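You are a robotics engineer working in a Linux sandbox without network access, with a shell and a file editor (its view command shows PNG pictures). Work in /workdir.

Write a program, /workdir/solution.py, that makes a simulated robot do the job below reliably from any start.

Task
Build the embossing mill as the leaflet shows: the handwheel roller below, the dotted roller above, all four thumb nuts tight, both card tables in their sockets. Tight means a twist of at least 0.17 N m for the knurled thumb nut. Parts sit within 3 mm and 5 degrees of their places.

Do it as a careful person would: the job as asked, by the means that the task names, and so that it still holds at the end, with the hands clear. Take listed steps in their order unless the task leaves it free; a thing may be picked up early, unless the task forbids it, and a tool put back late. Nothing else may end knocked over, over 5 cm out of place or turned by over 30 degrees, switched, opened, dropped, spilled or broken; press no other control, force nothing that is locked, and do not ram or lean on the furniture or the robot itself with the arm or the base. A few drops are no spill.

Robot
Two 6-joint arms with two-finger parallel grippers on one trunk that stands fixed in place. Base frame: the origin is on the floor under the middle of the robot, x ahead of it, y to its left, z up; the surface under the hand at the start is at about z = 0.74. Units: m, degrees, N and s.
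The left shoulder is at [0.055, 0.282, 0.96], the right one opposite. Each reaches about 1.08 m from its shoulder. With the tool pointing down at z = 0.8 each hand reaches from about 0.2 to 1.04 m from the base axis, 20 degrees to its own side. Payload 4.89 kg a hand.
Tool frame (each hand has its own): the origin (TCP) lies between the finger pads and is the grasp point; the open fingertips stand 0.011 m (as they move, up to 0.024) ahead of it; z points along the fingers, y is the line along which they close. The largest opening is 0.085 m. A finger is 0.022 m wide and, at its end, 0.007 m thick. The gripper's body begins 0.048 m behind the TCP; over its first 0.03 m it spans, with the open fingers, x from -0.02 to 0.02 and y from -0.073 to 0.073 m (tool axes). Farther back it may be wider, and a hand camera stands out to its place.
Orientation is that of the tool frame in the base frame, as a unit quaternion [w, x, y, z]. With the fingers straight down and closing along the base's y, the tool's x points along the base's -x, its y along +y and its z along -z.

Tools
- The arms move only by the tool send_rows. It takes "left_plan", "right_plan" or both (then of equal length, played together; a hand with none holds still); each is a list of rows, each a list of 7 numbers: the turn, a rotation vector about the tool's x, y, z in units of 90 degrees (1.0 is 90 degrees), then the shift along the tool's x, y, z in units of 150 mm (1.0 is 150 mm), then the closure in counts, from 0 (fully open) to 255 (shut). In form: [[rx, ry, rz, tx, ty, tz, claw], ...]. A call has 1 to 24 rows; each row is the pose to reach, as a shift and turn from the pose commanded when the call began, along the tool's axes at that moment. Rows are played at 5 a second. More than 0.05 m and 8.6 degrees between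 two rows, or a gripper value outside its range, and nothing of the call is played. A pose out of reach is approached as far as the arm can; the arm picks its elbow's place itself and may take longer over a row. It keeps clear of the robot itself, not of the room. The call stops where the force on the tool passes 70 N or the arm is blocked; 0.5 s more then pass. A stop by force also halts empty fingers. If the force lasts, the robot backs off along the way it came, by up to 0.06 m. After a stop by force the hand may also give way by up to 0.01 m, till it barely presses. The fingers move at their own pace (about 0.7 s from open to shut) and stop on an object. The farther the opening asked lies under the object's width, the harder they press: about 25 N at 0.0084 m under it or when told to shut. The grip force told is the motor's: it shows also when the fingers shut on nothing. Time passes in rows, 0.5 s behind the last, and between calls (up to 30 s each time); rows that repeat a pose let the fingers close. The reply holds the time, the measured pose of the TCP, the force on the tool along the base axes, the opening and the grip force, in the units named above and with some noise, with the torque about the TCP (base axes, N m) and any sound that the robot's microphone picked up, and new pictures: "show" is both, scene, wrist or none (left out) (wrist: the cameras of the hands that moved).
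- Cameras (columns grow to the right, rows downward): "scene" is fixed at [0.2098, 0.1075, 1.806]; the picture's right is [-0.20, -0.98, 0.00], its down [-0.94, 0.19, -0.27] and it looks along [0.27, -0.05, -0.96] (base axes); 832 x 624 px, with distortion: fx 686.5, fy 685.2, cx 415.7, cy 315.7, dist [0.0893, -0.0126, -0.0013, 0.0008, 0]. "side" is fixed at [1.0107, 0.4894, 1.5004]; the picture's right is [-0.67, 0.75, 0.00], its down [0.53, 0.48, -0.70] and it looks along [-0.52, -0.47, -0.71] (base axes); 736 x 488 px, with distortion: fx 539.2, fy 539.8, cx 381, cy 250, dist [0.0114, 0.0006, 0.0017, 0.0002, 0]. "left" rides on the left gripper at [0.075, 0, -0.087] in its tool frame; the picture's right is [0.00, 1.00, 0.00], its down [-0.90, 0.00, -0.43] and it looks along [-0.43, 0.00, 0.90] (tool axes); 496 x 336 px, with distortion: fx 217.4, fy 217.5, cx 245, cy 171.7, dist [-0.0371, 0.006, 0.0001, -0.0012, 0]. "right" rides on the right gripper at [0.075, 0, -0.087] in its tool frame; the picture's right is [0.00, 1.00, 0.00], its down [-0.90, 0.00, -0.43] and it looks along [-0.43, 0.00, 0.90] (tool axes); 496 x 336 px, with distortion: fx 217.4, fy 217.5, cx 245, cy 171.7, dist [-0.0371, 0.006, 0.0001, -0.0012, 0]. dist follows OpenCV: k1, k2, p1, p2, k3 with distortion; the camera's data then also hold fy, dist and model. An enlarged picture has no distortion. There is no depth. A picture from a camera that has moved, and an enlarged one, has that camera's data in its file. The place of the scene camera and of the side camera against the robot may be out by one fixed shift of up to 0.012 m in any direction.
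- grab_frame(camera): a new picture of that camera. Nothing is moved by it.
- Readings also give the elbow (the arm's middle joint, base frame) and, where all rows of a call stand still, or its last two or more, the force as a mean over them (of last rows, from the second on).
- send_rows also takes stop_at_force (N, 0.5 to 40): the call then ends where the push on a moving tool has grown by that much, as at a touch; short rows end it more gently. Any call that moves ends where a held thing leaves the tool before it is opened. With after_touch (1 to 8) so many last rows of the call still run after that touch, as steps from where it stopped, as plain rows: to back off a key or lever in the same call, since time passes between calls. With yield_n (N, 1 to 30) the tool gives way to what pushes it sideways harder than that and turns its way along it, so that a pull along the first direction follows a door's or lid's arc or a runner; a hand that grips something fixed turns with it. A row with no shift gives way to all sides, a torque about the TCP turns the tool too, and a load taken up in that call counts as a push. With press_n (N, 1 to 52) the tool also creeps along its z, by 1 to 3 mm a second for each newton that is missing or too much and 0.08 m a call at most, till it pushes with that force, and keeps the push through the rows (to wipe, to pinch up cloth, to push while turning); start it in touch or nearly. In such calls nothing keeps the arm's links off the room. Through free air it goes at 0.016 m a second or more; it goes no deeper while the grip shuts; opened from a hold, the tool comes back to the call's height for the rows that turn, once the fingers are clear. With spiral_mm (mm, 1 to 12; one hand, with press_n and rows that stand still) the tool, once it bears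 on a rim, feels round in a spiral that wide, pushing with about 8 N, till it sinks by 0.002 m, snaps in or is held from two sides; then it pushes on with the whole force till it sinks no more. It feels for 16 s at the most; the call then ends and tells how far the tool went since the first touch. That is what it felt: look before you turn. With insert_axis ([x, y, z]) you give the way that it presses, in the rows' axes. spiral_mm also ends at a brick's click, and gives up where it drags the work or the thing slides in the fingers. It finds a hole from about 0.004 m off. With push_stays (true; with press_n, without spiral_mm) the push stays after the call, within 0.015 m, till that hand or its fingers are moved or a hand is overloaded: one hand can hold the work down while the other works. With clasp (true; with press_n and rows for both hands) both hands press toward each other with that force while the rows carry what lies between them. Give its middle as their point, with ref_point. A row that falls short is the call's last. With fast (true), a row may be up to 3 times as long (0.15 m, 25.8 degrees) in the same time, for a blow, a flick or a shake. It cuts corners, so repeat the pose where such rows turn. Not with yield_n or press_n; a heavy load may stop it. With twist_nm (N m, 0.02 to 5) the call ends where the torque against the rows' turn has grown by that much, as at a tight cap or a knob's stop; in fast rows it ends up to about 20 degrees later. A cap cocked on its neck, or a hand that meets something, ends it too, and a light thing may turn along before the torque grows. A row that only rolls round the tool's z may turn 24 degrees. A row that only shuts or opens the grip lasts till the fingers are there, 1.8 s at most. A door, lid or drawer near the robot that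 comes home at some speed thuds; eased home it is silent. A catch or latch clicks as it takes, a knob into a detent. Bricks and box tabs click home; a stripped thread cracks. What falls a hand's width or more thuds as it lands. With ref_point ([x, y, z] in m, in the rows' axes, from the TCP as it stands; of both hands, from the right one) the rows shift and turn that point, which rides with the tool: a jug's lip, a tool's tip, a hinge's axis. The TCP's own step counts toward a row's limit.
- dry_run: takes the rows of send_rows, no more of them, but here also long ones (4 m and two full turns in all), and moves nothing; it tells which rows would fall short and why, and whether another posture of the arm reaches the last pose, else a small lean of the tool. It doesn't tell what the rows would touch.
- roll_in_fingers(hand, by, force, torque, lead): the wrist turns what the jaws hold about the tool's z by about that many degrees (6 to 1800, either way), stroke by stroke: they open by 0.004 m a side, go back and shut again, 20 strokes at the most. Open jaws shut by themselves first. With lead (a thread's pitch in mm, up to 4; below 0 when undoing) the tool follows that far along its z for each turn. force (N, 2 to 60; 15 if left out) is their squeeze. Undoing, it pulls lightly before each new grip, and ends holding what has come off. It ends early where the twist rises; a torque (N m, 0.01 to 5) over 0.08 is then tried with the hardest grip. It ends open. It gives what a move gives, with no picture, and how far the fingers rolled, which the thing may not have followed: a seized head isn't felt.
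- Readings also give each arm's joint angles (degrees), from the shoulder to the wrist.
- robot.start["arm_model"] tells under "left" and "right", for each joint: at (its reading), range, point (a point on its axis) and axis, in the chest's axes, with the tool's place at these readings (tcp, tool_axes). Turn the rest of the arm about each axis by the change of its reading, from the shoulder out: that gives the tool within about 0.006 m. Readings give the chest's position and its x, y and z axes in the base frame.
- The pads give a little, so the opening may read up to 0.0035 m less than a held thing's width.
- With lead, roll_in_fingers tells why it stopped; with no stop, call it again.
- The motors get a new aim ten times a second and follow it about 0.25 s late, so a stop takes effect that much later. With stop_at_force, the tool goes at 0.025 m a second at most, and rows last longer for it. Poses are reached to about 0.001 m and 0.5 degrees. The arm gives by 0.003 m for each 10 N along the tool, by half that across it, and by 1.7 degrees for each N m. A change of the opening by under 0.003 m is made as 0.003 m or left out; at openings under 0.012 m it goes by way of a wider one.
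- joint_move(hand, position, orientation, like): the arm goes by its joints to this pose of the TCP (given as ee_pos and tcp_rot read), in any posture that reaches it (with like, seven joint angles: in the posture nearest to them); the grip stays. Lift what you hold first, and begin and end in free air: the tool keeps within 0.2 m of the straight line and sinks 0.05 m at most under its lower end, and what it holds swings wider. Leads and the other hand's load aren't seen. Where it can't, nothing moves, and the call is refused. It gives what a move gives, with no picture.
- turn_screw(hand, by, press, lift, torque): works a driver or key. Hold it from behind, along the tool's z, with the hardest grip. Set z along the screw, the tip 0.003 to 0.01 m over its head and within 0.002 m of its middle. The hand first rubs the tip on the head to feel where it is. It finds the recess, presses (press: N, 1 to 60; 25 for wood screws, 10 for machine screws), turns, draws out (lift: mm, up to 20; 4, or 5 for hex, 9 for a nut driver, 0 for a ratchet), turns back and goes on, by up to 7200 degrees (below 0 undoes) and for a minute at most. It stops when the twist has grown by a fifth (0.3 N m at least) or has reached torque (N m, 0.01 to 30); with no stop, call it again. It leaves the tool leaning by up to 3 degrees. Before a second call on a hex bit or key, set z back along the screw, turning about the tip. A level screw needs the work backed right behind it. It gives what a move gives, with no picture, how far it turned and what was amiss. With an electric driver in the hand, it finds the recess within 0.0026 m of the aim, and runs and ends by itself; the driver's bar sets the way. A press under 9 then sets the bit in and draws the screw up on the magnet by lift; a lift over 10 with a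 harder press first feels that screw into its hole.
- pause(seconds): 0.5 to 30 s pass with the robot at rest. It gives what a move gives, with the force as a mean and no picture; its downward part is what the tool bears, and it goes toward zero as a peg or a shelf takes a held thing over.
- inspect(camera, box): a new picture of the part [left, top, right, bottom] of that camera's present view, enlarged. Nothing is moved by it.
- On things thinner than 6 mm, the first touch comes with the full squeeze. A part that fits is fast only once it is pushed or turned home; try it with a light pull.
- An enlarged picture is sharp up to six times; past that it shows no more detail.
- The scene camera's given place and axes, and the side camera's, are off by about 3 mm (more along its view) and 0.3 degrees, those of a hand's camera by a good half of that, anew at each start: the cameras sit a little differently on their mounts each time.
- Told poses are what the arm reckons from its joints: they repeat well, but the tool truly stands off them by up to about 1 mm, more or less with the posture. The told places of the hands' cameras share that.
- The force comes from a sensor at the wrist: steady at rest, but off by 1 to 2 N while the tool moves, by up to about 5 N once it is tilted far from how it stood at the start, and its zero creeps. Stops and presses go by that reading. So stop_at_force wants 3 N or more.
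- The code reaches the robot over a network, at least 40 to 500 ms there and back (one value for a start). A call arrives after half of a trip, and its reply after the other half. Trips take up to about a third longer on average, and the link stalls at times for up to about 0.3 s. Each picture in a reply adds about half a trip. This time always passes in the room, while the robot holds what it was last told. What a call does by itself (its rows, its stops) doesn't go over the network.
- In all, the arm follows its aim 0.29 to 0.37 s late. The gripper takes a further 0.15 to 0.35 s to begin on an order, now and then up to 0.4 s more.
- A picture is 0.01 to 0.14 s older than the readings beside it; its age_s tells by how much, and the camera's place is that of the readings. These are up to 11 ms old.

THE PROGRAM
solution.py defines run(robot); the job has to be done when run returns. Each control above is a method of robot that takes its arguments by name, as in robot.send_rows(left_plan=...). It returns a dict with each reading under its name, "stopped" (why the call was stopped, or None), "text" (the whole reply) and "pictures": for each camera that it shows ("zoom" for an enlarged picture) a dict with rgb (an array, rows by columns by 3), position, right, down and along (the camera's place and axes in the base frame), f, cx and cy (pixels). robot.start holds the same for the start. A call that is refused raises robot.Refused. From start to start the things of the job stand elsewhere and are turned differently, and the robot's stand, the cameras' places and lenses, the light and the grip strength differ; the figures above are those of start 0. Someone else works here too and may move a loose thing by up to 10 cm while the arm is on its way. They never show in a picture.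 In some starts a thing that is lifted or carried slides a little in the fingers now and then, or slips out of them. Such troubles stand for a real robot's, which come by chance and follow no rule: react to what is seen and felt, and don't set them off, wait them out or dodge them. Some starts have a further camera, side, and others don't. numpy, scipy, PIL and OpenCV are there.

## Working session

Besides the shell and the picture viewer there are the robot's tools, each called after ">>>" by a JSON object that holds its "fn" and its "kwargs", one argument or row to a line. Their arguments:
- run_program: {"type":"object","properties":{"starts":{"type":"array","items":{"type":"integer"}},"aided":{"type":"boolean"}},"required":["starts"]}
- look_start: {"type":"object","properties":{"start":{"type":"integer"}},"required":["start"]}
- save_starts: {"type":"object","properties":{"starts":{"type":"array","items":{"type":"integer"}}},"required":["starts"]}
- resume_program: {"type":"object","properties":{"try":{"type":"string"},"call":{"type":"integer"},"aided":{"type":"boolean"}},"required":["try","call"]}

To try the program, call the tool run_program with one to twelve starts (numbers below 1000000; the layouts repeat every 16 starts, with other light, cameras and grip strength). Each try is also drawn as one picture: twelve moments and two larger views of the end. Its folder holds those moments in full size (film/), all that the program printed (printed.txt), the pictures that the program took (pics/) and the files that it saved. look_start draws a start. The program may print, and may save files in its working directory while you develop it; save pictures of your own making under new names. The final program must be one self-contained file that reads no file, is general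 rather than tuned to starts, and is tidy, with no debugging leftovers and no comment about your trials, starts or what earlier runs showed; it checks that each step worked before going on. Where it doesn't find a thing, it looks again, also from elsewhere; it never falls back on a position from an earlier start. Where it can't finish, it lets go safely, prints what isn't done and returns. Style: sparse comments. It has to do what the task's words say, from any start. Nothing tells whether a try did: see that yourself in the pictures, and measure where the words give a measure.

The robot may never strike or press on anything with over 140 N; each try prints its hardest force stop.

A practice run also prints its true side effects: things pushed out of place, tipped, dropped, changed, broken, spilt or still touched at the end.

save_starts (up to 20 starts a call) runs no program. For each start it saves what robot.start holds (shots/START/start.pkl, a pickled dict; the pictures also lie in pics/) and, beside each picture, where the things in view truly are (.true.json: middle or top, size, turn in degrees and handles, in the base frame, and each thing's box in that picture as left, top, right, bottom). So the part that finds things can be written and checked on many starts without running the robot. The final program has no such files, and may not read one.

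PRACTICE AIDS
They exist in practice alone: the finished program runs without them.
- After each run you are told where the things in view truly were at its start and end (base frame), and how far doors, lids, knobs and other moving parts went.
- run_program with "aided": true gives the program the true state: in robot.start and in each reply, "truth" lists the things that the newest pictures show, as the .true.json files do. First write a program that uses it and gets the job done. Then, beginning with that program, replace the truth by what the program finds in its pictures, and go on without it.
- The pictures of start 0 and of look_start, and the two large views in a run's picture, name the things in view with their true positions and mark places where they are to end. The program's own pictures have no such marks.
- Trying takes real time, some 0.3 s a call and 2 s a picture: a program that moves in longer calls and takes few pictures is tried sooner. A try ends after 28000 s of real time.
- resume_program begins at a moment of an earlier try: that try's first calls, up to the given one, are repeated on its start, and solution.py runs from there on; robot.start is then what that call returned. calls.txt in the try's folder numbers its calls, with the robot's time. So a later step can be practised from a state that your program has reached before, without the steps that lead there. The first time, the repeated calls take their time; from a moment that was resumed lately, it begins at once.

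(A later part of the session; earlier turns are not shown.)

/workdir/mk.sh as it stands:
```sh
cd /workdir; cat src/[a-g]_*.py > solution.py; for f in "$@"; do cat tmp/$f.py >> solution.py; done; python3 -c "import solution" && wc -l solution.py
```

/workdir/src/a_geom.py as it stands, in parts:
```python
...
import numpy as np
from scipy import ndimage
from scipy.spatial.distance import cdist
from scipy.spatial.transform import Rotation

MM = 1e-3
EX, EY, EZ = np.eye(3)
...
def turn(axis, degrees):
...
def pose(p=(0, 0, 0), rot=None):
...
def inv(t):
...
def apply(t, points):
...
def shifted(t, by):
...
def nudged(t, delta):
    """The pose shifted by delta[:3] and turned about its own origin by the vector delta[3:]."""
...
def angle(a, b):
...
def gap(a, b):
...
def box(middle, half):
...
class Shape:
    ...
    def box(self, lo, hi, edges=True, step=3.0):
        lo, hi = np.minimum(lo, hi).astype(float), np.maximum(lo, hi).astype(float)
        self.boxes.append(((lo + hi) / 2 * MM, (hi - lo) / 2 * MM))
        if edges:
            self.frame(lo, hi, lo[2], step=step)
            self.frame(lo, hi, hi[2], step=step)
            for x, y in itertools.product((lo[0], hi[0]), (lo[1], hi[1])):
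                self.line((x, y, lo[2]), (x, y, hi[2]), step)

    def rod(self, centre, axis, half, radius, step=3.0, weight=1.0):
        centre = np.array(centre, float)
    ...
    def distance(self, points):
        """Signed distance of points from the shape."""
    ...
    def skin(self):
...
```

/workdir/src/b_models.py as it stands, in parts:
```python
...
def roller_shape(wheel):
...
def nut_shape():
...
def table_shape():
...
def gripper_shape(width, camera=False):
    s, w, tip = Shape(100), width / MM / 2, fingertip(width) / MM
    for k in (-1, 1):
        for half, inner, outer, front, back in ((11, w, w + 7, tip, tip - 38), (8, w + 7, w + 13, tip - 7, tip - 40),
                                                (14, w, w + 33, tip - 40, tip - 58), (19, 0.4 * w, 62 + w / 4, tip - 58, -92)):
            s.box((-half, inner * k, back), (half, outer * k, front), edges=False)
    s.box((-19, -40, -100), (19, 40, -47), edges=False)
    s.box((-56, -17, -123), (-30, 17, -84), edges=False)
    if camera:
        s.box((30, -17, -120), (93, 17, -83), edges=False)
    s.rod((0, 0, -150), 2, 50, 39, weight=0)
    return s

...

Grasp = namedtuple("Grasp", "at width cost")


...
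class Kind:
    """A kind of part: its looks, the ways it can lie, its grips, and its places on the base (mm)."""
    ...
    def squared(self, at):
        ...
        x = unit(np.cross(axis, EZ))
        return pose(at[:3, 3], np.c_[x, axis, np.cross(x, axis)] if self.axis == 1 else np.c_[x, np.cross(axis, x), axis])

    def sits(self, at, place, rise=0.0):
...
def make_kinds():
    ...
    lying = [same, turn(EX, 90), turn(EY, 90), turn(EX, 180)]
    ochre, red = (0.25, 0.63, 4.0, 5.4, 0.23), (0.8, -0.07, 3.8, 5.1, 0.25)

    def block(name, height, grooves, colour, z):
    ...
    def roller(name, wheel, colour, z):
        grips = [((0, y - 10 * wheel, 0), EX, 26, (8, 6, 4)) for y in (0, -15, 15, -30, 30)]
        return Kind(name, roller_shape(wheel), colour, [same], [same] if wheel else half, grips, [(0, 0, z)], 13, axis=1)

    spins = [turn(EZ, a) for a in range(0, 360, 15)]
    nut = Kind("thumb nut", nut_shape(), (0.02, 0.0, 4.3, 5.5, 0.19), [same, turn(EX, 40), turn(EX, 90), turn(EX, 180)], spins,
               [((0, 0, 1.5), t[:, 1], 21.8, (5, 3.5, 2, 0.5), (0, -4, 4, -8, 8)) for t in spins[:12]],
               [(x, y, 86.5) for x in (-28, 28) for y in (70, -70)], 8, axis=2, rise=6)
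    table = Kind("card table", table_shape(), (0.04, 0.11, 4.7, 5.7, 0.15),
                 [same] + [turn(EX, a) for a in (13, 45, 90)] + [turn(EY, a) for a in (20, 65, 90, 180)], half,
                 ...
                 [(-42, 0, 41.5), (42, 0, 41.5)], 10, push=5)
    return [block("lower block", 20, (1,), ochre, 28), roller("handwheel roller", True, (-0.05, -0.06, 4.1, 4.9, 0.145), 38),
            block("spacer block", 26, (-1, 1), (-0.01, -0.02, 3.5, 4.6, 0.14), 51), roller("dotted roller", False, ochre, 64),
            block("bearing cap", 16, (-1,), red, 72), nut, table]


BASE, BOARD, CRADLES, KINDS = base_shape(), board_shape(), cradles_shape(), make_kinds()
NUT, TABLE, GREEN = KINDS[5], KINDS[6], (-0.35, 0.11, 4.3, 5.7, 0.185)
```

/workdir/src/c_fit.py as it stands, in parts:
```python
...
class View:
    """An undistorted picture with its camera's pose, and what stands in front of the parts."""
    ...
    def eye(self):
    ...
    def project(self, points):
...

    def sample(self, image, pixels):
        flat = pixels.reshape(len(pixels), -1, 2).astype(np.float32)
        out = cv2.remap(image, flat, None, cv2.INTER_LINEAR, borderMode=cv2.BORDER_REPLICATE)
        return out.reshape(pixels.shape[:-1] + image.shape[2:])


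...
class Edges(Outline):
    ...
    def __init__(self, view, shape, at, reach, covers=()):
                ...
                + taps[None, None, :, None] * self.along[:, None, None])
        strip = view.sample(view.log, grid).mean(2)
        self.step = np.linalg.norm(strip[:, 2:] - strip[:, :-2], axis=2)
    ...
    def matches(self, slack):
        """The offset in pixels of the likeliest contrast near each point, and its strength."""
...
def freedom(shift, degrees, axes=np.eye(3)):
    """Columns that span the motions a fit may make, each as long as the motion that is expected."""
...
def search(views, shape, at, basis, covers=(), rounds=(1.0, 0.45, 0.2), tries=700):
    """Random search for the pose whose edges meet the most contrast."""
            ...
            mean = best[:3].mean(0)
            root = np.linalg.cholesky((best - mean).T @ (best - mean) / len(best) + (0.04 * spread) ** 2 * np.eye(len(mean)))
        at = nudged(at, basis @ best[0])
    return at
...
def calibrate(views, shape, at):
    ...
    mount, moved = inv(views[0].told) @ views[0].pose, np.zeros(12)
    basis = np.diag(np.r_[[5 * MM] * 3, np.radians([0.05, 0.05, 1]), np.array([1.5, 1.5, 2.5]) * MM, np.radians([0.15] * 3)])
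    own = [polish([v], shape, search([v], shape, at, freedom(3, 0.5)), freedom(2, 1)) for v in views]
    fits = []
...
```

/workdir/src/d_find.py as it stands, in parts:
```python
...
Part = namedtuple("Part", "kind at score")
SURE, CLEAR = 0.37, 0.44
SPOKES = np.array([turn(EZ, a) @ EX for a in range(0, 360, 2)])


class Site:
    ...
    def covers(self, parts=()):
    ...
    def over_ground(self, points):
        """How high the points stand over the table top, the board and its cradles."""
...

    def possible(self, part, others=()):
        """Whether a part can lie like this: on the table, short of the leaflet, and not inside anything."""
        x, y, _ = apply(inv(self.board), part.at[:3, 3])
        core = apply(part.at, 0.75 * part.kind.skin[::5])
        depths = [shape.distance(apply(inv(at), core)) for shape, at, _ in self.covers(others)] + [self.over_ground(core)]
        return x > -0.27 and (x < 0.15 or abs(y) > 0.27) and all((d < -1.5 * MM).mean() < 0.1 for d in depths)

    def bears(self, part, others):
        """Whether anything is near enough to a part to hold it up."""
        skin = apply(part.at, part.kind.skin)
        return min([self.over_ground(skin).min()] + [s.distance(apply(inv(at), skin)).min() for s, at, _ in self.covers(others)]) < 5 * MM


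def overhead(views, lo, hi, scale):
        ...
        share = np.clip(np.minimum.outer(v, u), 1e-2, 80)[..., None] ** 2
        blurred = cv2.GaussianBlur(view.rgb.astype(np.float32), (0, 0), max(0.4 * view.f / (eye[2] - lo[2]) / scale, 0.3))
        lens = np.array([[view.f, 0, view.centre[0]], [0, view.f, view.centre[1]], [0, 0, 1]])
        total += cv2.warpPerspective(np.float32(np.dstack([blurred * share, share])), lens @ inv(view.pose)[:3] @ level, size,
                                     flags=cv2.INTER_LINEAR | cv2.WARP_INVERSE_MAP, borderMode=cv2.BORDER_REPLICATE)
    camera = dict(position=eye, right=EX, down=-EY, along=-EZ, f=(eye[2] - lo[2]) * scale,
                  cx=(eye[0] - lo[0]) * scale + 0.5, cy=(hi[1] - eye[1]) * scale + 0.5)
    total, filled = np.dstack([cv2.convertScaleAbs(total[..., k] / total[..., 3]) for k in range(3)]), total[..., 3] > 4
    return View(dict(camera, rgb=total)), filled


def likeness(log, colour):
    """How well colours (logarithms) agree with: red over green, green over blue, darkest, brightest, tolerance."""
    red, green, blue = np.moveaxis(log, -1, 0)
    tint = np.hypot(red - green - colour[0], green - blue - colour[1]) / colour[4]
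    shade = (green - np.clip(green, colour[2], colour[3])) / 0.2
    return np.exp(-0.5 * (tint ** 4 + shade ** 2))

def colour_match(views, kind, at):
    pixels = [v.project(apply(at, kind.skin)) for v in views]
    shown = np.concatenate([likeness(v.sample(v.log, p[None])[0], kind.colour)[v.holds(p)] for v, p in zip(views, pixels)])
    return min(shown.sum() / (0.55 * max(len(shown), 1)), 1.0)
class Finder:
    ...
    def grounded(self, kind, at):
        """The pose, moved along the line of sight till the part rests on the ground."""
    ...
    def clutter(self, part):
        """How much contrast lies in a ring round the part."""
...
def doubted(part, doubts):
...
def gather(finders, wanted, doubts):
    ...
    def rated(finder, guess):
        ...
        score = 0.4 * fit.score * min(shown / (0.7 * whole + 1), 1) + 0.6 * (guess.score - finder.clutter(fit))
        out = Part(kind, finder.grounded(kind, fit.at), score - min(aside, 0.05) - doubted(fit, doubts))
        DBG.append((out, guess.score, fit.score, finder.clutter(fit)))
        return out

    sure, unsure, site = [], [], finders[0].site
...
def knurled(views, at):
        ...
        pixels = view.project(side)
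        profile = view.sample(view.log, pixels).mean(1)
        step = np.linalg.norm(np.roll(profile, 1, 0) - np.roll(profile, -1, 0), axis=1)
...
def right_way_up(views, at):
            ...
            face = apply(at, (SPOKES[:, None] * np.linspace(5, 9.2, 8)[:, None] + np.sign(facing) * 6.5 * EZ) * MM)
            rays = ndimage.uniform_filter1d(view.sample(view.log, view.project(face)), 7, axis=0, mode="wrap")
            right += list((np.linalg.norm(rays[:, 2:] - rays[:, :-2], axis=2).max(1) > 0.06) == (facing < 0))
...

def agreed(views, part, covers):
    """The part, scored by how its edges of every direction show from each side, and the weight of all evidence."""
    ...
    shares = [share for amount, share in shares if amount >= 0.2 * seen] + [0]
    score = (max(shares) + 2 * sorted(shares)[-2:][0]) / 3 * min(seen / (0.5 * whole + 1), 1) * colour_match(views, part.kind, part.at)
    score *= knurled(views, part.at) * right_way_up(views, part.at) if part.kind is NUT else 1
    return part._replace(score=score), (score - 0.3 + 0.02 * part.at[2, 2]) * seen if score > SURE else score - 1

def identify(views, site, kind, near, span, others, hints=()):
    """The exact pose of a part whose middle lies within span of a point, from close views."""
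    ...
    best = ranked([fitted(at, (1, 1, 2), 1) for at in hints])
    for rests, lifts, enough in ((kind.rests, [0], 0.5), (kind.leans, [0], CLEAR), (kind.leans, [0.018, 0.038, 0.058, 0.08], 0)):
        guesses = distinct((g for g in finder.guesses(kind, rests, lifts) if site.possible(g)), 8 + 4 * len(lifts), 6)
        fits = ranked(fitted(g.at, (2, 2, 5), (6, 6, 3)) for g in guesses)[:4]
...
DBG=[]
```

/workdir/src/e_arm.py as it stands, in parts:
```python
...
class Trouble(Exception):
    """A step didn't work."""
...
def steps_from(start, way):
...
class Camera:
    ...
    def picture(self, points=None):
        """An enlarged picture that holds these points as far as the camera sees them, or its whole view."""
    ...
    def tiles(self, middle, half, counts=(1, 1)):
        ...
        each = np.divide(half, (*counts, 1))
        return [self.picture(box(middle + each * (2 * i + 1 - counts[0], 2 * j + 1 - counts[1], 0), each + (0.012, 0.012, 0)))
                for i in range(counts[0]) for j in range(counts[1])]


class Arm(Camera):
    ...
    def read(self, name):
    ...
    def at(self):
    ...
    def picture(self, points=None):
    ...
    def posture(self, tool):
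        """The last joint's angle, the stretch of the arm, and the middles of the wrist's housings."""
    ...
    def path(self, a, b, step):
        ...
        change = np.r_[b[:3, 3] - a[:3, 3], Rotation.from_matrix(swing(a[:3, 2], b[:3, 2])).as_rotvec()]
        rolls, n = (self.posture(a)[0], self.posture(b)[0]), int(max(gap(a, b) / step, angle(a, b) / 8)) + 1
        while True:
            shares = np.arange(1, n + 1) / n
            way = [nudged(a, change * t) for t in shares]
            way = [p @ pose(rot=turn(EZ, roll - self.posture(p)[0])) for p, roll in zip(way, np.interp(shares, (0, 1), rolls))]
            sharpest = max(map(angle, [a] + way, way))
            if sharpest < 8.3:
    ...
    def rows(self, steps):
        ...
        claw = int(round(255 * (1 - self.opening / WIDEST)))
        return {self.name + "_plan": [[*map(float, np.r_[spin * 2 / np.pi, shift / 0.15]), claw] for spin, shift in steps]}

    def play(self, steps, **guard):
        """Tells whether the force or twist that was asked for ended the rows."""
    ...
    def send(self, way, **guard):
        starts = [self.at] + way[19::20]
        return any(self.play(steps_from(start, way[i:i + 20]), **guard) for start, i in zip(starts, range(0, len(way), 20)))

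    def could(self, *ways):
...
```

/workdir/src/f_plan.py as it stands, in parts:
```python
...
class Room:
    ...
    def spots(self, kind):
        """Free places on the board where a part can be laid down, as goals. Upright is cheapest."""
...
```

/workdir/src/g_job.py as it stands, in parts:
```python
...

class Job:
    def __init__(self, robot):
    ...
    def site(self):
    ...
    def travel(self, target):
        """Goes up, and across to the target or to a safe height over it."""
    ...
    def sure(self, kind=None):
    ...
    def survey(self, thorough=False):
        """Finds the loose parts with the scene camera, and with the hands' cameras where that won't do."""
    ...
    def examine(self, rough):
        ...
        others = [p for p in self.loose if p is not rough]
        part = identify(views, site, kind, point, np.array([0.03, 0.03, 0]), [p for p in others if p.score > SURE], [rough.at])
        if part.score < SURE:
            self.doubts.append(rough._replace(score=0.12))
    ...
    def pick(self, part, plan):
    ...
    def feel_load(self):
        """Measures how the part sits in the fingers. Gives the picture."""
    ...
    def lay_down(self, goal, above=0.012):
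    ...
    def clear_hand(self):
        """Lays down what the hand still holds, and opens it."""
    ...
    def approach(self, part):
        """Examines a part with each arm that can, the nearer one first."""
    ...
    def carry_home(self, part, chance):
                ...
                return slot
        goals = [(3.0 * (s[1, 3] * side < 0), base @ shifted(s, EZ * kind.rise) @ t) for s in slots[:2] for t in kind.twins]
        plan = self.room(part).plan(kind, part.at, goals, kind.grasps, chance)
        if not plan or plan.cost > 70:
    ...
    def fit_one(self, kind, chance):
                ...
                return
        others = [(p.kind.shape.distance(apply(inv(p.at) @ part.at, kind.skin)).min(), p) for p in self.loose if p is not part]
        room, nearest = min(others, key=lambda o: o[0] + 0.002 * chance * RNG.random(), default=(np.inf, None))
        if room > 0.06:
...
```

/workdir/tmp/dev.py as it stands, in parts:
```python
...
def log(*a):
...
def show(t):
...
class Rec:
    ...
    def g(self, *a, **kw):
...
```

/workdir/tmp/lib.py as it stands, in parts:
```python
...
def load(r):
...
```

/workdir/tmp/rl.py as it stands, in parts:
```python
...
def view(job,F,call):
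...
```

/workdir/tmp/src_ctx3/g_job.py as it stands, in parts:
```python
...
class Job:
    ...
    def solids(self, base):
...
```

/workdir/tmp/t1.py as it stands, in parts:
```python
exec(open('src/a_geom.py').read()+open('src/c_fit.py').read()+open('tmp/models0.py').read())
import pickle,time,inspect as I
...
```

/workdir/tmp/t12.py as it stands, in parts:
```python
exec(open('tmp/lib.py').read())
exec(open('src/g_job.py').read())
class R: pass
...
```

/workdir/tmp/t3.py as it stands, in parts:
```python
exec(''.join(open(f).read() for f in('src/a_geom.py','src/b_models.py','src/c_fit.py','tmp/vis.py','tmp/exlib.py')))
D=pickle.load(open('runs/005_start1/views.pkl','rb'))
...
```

```bash
cd /workdir && python3 - <<'E'
def edit(p,*pairs):
    s=open(p).read()
    for a,b in pairs:
        assert s.count(a)==1,(p,s.count(a),a)
        s=s.replace(a,b)
    open(p,'w').write(s)
edit('src/b_models.py',
('''        for half, inner, outer, front, back in ((11, w, w + 7, tip, tip - 38), (8, w + 7, w + 13, tip - 7, tip - 40),
                                                (14, w, w + 33, tip - 40, tip - 58), (19, 0.4 * w, 62 + w / 4, tip - 58, -92)):
            s.box((-half, inner * k, back), (half, outer * k, front), edges=False)
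''','''        s.box((-11, w * k, tip - 38), (11, (w + 7) * k, tip), edges=False)
        s.box((-8, (w + 7) * k, tip - 40), (8, (w + 13) * k, tip - 7), edges=False)
        s.box((-14, w * k, tip - 58), (14, (w + 33) * k, tip - 40), edges=False)
        s.box((-19, 0.4 * w * k, -92), (19, (62 + w / 4) * k, tip - 58), edges=False)
'''),
('''        return pose(at[:3, 3], np.c_[x, axis, np.cross(x, axis)] if self.axis == 1 else np.c_[x, np.cross(axis, x), axis])
''','''        y = axis if self.axis == 1 else np.cross(axis, x)
        return pose(at[:3, 3], np.c_[x, y, np.cross(x, y)])
'''),
('''    ochre, red = (0.25, 0.63, 4.0, 5.4, 0.23), (0.8, -0.07, 3.8, 5.1, 0.25)
''',''),
('''        return Kind(name, roller_shape(wheel), colour, [same], [same] if wheel else half, grips, [(0, 0, z)], 13, axis=1)
''','''        twins = [same] if wheel else half
        return Kind(name, roller_shape(wheel), colour, [same], twins, grips, [(0, 0, z)], 13, axis=1)
'''),
('''nut_shape(), (0.02, 0.0, 4.3, 5.5, 0.19), [same, turn(EX, 40), turn(EX, 90), turn(EX, 180)], spins,''','''nut_shape(), SILVER, [same] + [turn(EX, a) for a in (40, 90, 180)], spins,'''),
('''table_shape(), (0.04, 0.11, 4.7, 5.7, 0.15),''','''table_shape(), CREAM,'''),
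('''    return [block("lower block", 20, (1,), ochre, 28), roller("handwheel roller", True, (-0.05, -0.06, 4.1, 4.9, 0.145), 38),
            block("spacer block", 26, (-1, 1), (-0.01, -0.02, 3.5, 4.6, 0.14), 51), roller("dotted roller", False, ochre, 64),
            block("bearing cap", 16, (-1,), red, 72), nut, table]
''','''    return [block("lower block", 20, (1,), OCHRE, 28), roller("handwheel roller", True, STEEL, 38),
            block("spacer block", 26, (-1, 1), SLATE, 51), roller("dotted roller", False, OCHRE, 64),
            block("bearing cap", 16, (-1,), RED, 72), nut, table]
'''),
('''NUT, TABLE, GREEN = KINDS[5], KINDS[6], (-0.35, 0.11, 4.3, 5.7, 0.185)''','''NUT, TABLE = KINDS[-2:]'''),
('''Grasp = namedtuple("Grasp", "at width cost")
''','''# ---------------------------------------------------------------- the kinds of part

Grasp = namedtuple("Grasp", "at width cost")
Colour = namedtuple("Colour", "red_over_green green_over_blue darkest brightest tolerance")
OCHRE, RED = Colour(0.25, 0.63, 4.0, 5.4, 0.23), Colour(0.8, -0.07, 3.8, 5.1, 0.25)
STEEL, SLATE = Colour(-0.05, -0.06, 4.1, 4.9, 0.145), Colour(-0.01, -0.02, 3.5, 4.6, 0.14)
SILVER, CREAM = Colour(0.02, 0.0, 4.3, 5.5, 0.19), Colour(0.04, 0.11, 4.7, 5.7, 0.15)
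GREEN = Colour(-0.35, 0.11, 4.3, 5.7, 0.185)
'''))
edit('src/c_fit.py',
('''            root = np.linalg.cholesky((best - mean).T @ (best - mean) / len(best) + (0.04 * spread) ** 2 * np.eye(len(mean)))
''','''            scatter = (best - mean).T @ (best - mean) / len(best)
            root = np.linalg.cholesky(scatter + (0.04 * spread) ** 2 * np.eye(len(mean)))
'''),
('''    basis = np.diag(np.r_[[5 * MM] * 3, np.radians([0.05, 0.05, 1]), np.array([1.5, 1.5, 2.5]) * MM, np.radians([0.15] * 3)])
''','''    basis = block_diag(freedom(5, (0.05, 0.05, 1)), freedom((1.5, 1.5, 2.5), 0.15))
'''),
('''    def sample(self, image, pixels):
        flat = pixels.reshape(len(pixels), -1, 2).astype(np.float32)
        out = cv2.remap(image, flat, None, cv2.INTER_LINEAR, borderMode=cv2.BORDER_REPLICATE)
        return out.reshape(pixels.shape[:-1] + image.shape[2:])
''','''    def sample(self, pixels):
        """The logarithms of the colours at these places."""
        flat = pixels.reshape(len(pixels), -1, 2).astype(np.float32)
        out = cv2.remap(self.log, flat, None, cv2.INTER_LINEAR, borderMode=cv2.BORDER_REPLICATE)
        return out.reshape(pixels.shape[:-1] + (3,))
'''),
("view.sample(view.log, grid)","view.sample(grid)"))
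edit('src/a_geom.py',("from scipy import ndimage\n","from scipy import ndimage\nfrom scipy.linalg import block_diag\n"))
edit('src/d_find.py',
('''    def possible(self, part, others=()):''','''    def distances(self, points, others):
        """How far the points are from the ground, from each solid and from each of the other parts."""
        return [self.over_ground(points)] + [s.distance(apply(inv(at), points)) for s, at, _ in self.covers(others)]

    def possible(self, part, others=()):'''),
('''        core = apply(part.at, 0.75 * part.kind.skin[::5])
        depths = [shape.distance(apply(inv(at), core)) for shape, at, _ in self.covers(others)] + [self.over_ground(core)]
''','''        depths = self.distances(apply(part.at, 0.75 * part.kind.skin[::5]), others)
'''),
('''        skin = apply(part.at, part.kind.skin)
        return min([self.over_ground(skin).min()] + [s.distance(apply(inv(at), skin)).min() for s, at, _ in self.covers(others)]) < 5 * MM
''','''        return np.min(self.distances(apply(part.at, part.kind.skin), others)) < 5 * MM
'''),
('''        blurred = cv2.GaussianBlur(view.rgb.astype(np.float32), (0, 0), max(0.4 * view.f / (eye[2] - lo[2]) / scale, 0.3))
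''','''        blurred = cv2.GaussianBlur(np.float32(view.rgb), (0, 0), max(0.4 * view.f / (eye[2] - lo[2]) / scale, 0.3))
'''),
('''        total += cv2.warpPerspective(np.float32(np.dstack([blurred * share, share])), lens @ inv(view.pose)[:3] @ level, size,
''','''        warp = lens @ inv(view.pose)[:3] @ level
        total += cv2.warpPerspective(np.float32(np.dstack([blurred * share, share])), warp, size,
'''),
('''    total, filled = np.dstack([cv2.convertScaleAbs(total[..., k] / total[..., 3]) for k in range(3)]), total[..., 3] > 4
    return View(dict(camera, rgb=total)), filled
''','''    rgb = np.dstack([cv2.convertScaleAbs(total[..., k] / total[..., 3]) for k in range(3)])
    return View(dict(camera, rgb=rgb)), total[..., 3] > 4
'''),
('''    """How well colours (logarithms) agree with: red over green, green over blue, darkest, brightest, tolerance."""
    red, green, blue = np.moveaxis(log, -1, 0)
    tint = np.hypot(red - green - colour[0], green - blue - colour[1]) / colour[4]
    shade = (green - np.clip(green, colour[2], colour[3])) / 0.2
''','''    """How well pixels, given as logarithms, agree with a colour."""
    red, green, blue = np.moveaxis(log, -1, 0)
    tint = np.hypot(red - green - colour.red_over_green, green - blue - colour.green_over_blue) / colour.tolerance
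    shade = (green - np.clip(green, colour.darkest, colour.brightest)) / 0.2
'''),
("likeness(v.sample(v.log, p[None])[0], kind.colour)","likeness(v.sample(p[None])[0], kind.colour)"),
("view.sample(view.log, pixels)","view.sample(pixels)"),
("view.sample(view.log, view.project(face))","view.sample(view.project(face))"),
('''        out = Part(kind, finder.grounded(kind, fit.at), score - min(aside, 0.05) - doubted(fit, doubts))
        DBG.append((out, guess.score, fit.score, finder.clutter(fit)))
        return out
''','''        return Part(kind, finder.grounded(kind, fit.at), score - min(aside, 0.05) - doubted(fit, doubts))
'''),
("DBG=[]\n",""),
('''def agreed(views, part, covers):''','''def evenly_shown(edges):
    """The share of the edges that show, marked down where those across the main direction show less."""
    weights = np.concatenate([e.weights for e in edges])
    found = np.concatenate([e.matches(0.3 * MM)[1] for e in edges])
    doubled = np.concatenate([e.normals @ (1, 1j) for e in edges]) ** 2
    order = np.argsort((doubled * np.conj(weights @ doubled)).real)
    crosswise = order[np.cumsum(weights[order]) < 0.3 * weights.sum() + 1]
    share = np.average(found, weights=weights)
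    return min(share, np.sqrt(share * np.average(found[crosswise], weights=weights[crosswise])))


def agreed(views, part, covers):'''),
('''        if edges:
            weights, found, normals = map(np.concatenate, zip(*[(e.weights, e.matches(0.3 * MM)[1], e.normals @ (1, 1j)) for e in edges]))
            order = np.argsort((normals ** 2 * np.conj(weights @ normals ** 2)).real)
            crosswise = order[np.cumsum(weights[order]) < 0.3 * amount + 1]
            share = np.average(found, weights=weights)
            shares.append((amount, min(share, np.sqrt(share * np.average(found[crosswise], weights=weights[crosswise])))))
''','''        shares += [(amount, evenly_shown(edges))] if edges else []
'''),
('''    score = (max(shares) + 2 * sorted(shares)[-2:][0]) / 3 * min(seen / (0.5 * whole + 1), 1) * colour_match(views, part.kind, part.at)
''','''    score = (max(shares) + 2 * sorted(shares)[-2:][0]) / 3 * min(seen / (0.5 * whole + 1), 1)
    score *= colour_match(views, part.kind, part.at)
'''),
('''    for rests, lifts, enough in ((kind.rests, [0], 0.5), (kind.leans, [0], CLEAR), (kind.leans, [0.018, 0.038, 0.058, 0.08], 0)):
''','''    for rests, lifts, enough in ((kind.rests, [0], 0.5), (kind.leans, [0], CLEAR), (kind.leans, LEDGES, 0)):
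'''),
("SURE, CLEAR = 0.37, 0.44\n","SURE, CLEAR = 0.37, 0.44\nLEDGES = (0.018, 0.038, 0.058, 0.08)\n"))
edit('src/e_arm.py',
('''        return [self.picture(box(middle + each * (2 * i + 1 - counts[0], 2 * j + 1 - counts[1], 0), each + (0.012, 0.012, 0)))
                for i in range(counts[0]) for j in range(counts[1])]
''','''        steps = itertools.product(*[range(1 - n, n, 2) for n in counts], [0])
        return [self.picture(box(middle + each * step, each + (0.012, 0.012, 0))) for step in steps]
'''),
('''        rolls, n = (self.posture(a)[0], self.posture(b)[0]), int(max(gap(a, b) / step, angle(a, b) / 8)) + 1
''','''        ends, n = (self.posture(a)[0], self.posture(b)[0]), int(max(gap(a, b) / step, angle(a, b) / 8)) + 1
'''),
('''            way = [nudged(a, change * t) for t in shares]
            way = [p @ pose(rot=turn(EZ, roll - self.posture(p)[0])) for p, roll in zip(way, np.interp(shares, (0, 1), rolls))]
''','''            way, rolls = [nudged(a, change * t) for t in shares], np.interp(shares, (0, 1), ends)
            way = [p @ pose(rot=turn(EZ, roll - self.posture(p)[0])) for p, roll in zip(way, rolls)]
'''),
('''        return {self.name + "_plan": [[*map(float, np.r_[spin * 2 / np.pi, shift / 0.15]), claw] for spin, shift in steps]}
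''','''        rows = [[*map(float, np.r_[spin * 2 / np.pi, shift / 0.15]), claw] for spin, shift in steps]
        return {f"{self.name}_plan": rows}
'''),
('''        starts = [self.at] + way[19::20]
        return any(self.play(steps_from(start, way[i:i + 20]), **guard) for start, i in zip(starts, range(0, len(way), 20)))
''','''        way = [self.at] + way
        return any(self.play(steps_from(way[i], way[i + 1:i + 21]), **guard) for i in range(0, len(way) - 1, 20))
'''))
edit('src/g_job.py',
('''        part = identify(views, site, kind, point, np.array([0.03, 0.03, 0]), [p for p in others if p.score > SURE], [rough.at])
''','''        known = [p for p in others if p.score > SURE]
        part = identify(views, site, kind, point, np.array([0.03, 0.03, 0]), known, [rough.at])
'''),
('''        goals = [(3.0 * (s[1, 3] * side < 0), base @ shifted(s, EZ * kind.rise) @ t) for s in slots[:2] for t in kind.twins]
''','''        goals = [(3.0 * (slot[1, 3] * side < 0), base @ shifted(slot, EZ * kind.rise) @ twin)
                 for slot in slots[:2] for twin in kind.twins]
'''),
('''        others = [(p.kind.shape.distance(apply(inv(p.at) @ part.at, kind.skin)).min(), p) for p in self.loose if p is not part]
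''','''        others = [(apart(part, p.kind.shape, p.at), p) for p in self.loose if p is not part]
'''),
('''            skin = apply(part.at, part.kind.skin)
            room = min(shape.distance(apply(inv(at), skin)).min() for shape, at in site.solids[-len(coming):])
''','''            room = min(apart(part, *solid) for solid in site.solids[-len(coming):])
'''),
('''class Job:''','''def apart(part, shape, at):
    return shape.distance(apply(inv(at) @ part.at, part.kind.skin)).min()


class Job:'''))
E
awk 'length($0)>120 {print FILENAME":"FNR": "$0}' src/*.py; ./mk.sh; grep -n "#" solution.py | grep -v -- "-----"; grep -n "DBG\|print" solution.py
```

```text
1698 solution.py
805:            # The ends of a roller lie against the cradles, so those edges stay till the rollers are found.
1545:                # A stop on twist swings back a little, so the last stroke runs on till the pads slip.
1664:                print(f"{why}; trying again")
1679:                print(f"{why}; trying again")
1696:            print(f"stopped: {why}")
1698:    print(f"not done: {', '.join(missing)}" if missing else "all parts are fitted and the nuts are tight")
```

```bash
cd /workdir && for r in runs/01[24679]_* runs/020_*; do n=$(grep -cE "slipped|slid|left the|leaves" $r/printed.txt 2>/dev/null); [ "$n" != 0 ] && echo $r $(grep -E "slipped|slid|left the|leaves" $r/printed.txt | cut -c1-60 | sort | uniq -c | tr '\n' ' '); done 2>&1 | cut -c1-250; ls -d runs/01[2479]_* runs/020_* | wc -l
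```

```text
runs/012_start144 1 stopped in row 4 (right hand): the held thing left the tool;
runs/012_start146 1 stopped in row 5 (left hand): the held thing left the tool;
runs/012_start147 1 stopped in row 4 (left hand): the held thing left the tool;
runs/014_start173 3 stopped in row 5 (left hand): the held thing left the tool; 1 stopped in row 9 (left hand): the held thing left the tool;
runs/014_start174 1 stopped in row 11 (right hand): the held thing left the tool 2 stopped in row 3 (right hand): the held thing left the tool; 1 stopped in row 4 (left hand): the held thing left the tool; 1 stopped in row 5 (left hand): the held thi
runs/017_start182 1 stopped in row 5 (left hand): the held thing left the tool; 1 stopped in row 7 (left hand): the held thing left the tool;
runs/017_start183 1 stopped in row 4 (left hand): the held thing left the tool; 1 stopped in row 5 (left hand): the held thing left the tool;
runs/017_start184 5 stopped in row 5 (left hand): the held thing left the tool; 2 stopped in row 5 (right hand): the held thing left the tool;
runs/017_start189 7 stopped in row 5 (left hand): the held thing left the tool;
runs/017_start190 1 stopped in row 4 (left hand): the held thing left the tool; 1 stopped in row 4 (right hand): the held thing left the tool; 2 stopped in row 5 (left hand): the held thing left the tool;
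runs/019_start200 1 stopped in row 5 (right hand): the held thing left the tool;
38
```

```bash
cd /workdir && sleep 560; wc -l tmp/o1.txt tmp/o2.txt
```

```text
 14 tmp/o1.txt
 14 tmp/o2.txt
 28 total
```

```bash
cd /workdir && python3 - <<'E'
import re,glob
for r in ['012_start144','012_start146','012_start147','014_start173','014_start174','017_start182','017_start183','017_start184','017_start189','017_start190','019_start200']:
    last='';out=[]
    for l in open(f'runs/{r}/log.txt'):
        m=re.match(r' *(\d+) +(\d+) +pick <(.*?) \[(.*?)\]',l)
        if m: last=(m.group(3),m.group(4).split()[-1],int(m.group(2)))
        if 'held thing left' in l and '- send' in l:
            m=re.match(r' *(\d+) +(\d+).*?\[(.*?)\]',l); out.append(f"{last[0][:7]}@z{last[1]} t{m.group(2)}(+{int(m.group(2))-last[2]}) z{m.group(3).split()[-1]}")
    print(r[-3:],' | '.join(out)[:260])
E
```

```text
144 handwhe@z27. t305(+15) z138.4
146 lower b@z11.1 t77(+15) z136.9
147 lower b@z11. t178(+15) z131.5
173 lower b@z10.4 t101(+19) z137.3 | thumb n@z7.3 t782(+15) z134.6 | thumb n@z-1.2 t848(+18) z135.1 | thumb n@z7. t988(+14) z135.
174 lower b@z10.5 t209(+20) z119.1 | thumb n@z-1.5 t948(+18) z134.3 | thumb n@z86.5 t2311(+41) z113.6 | thumb n@z86.2 t2393(+43) z114.3 | thumb n@z85.7 t2484(+50) z143.4
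182 bearing@z8.6 t407(+18) z125.5 | bearing@z7.4 t453(+15) z126.5
183 spacer @z14. t288(+16) z128. | thumb n@z6.8 t772(+16) z113.9
184 bearing@z8.4 t376(+14) z35.4 | bearing@z8.6 t425(+16) z125.5 | thumb n@z91.9 t808(+12) z128.2 | thumb n@z91.9 t908(+12) z128.4 | thumb n@z92. t2666(+13) z128.4 | thumb n@z91. t3320(+12) z127.8 | thumb n@z91.3 t3426(+13) z126.9
189 thumb n@z91.7 t799(+12) z128.1 | thumb n@z91.1 t1062(+12) z126.7 | thumb n@z90.8 t1173(+12) z125.9 | thumb n@z90.6 t2328(+12) z127.5 | thumb n@z90.2 t2981(+14) z126.5 | thumb n@z89.8 t3082(+13) z127.5 | thumb n@z89.8 t3183(+13) z124.7
190 spacer @z13.3 t254(+19) z126.8 | dotted @z26. t446(+18) z134.8 | bearing@z8.8 t603(+20) z125.1 | bearing@z8.8 t685(+17) z34.6
200 bearing@z8.6 t534(+17) z125.6
```

```bash
cd /workdir && sleep 570; cat tmp/o1.txt tmp/o2.txt | wc -l
```

```text
61
```

```bash
cd /workdir && sleep 570; cat tmp/o1.txt tmp/o2.txt | wc -l
```

```text
95
```

```bash
cd /workdir && sleep 570; cat tmp/o1.txt tmp/o2.txt | wc -l; cat tmp/o1.txt tmp/o2.txt | grep -E "FAIL|T|nolook|x[3-9]|x1[0-9]|[0-9]{3}s|Error" | cut -c1-220 | head -30
```

```text
129
158 [0.732 0.04 ] ok lay:lowerx3 56s
168 [ 0.482 -0.06 ] ok lay:lowerx4 77s
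185 [0.482 0.04 ] ok lay:thumbx3 55s
237 [ 0.532 -0.01 ] ok lay:lowerx3 lay:beari 58s
```

```bash
cd /workdir; cat > tmp/ex_mix.py <<'E'


import os, re
SETS = [('lower_flip', 'nut_under'), ('nut_flip', 'cap_side'), ('dotted_off', 'table_side'), ('spacer_under', 'cap_flip'),
        ('lower_side', 'table_flip'), ('wheel_off', 'nut_side', 'nut_under'), ('nut_flip', 'lower_flip'), ('cap_under', 'table_side', 'lower_side')]
NAMES = dict(lower=0, wheel=1, spacer=2, dotted=3, cap=4, nut=5, table=6)


def put(job, part, how, rng):
    kind = part.kind
    for part in job.approach(part):
        if how == 'under':
            goals = [(0, job.site.base @ pose((x, -0.103 - np.abs(kind.skin[:, 1]).max(), 0.004 - kind.skin[:, 2].min()), turn(EZ, a)))
                     for x in (0.004,) for a in (range(0, 360, 15) if kind is NUT else (0, 180))]
        else:
            want = dict(side=lambda z: abs(z) < 0.5, flip=lambda z: z < -0.9, off=lambda z: True)[how]
            goals = [(40 * rng.random() * (how != 'side') + (c if how == 'side' else 0), g) for c, g in job.room().spots(kind) if want(g[2, 2])]
        plan = job.room(part).plan(kind, part.at, goals, kind.grasps) if goals else None
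        if plan:
            job.pick(part, plan)
            job.travel(plan.goal @ inv(job.arm.load.held))
            job.feel_load()
            job.lay_down(plan.goal)
            return job.loose[-1]
    raise Trouble('no way')


_fit_all = Job.fit_all


def mixed(job, kind):
    if kind is KINDS[0]:
        m = re.search(r'start(\d+)', os.getcwd())
        n = int(m.group(1)) if m else int(abs(job.scene.wide.eye[0]) * 1e4)
        rng, used = np.random.default_rng(n), []
        for what in SETS[n % 8]:
            name, how = what.split('_')
            try:
                parts = [p for p in job.sure(KINDS[NAMES[name]]) if p.at[2, 2] > 0.95 and all(gap(p.at, u.at) > 0.03 for u in used)]
                part = parts[rng.integers(len(parts))]
                for step in ('side', 'flip') if how == 'flip' else (how,):
                    part = put(job, part, step, rng)
                used.append(part)
                print('mixed', what, show(part.at))
            except (Trouble, ValueError) as why:
                print('not mixed', what, why)
                job.clear_hand()
                job.survey()
        log('MIXED')
        job.loose, job.doubts, job.cleared = [], [], []
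        job.survey()
    _fit_all(job, kind)


Job.fit_all = mixed
E
./mk.sh dev ex_mix
```

```text
1908 solution.py
```

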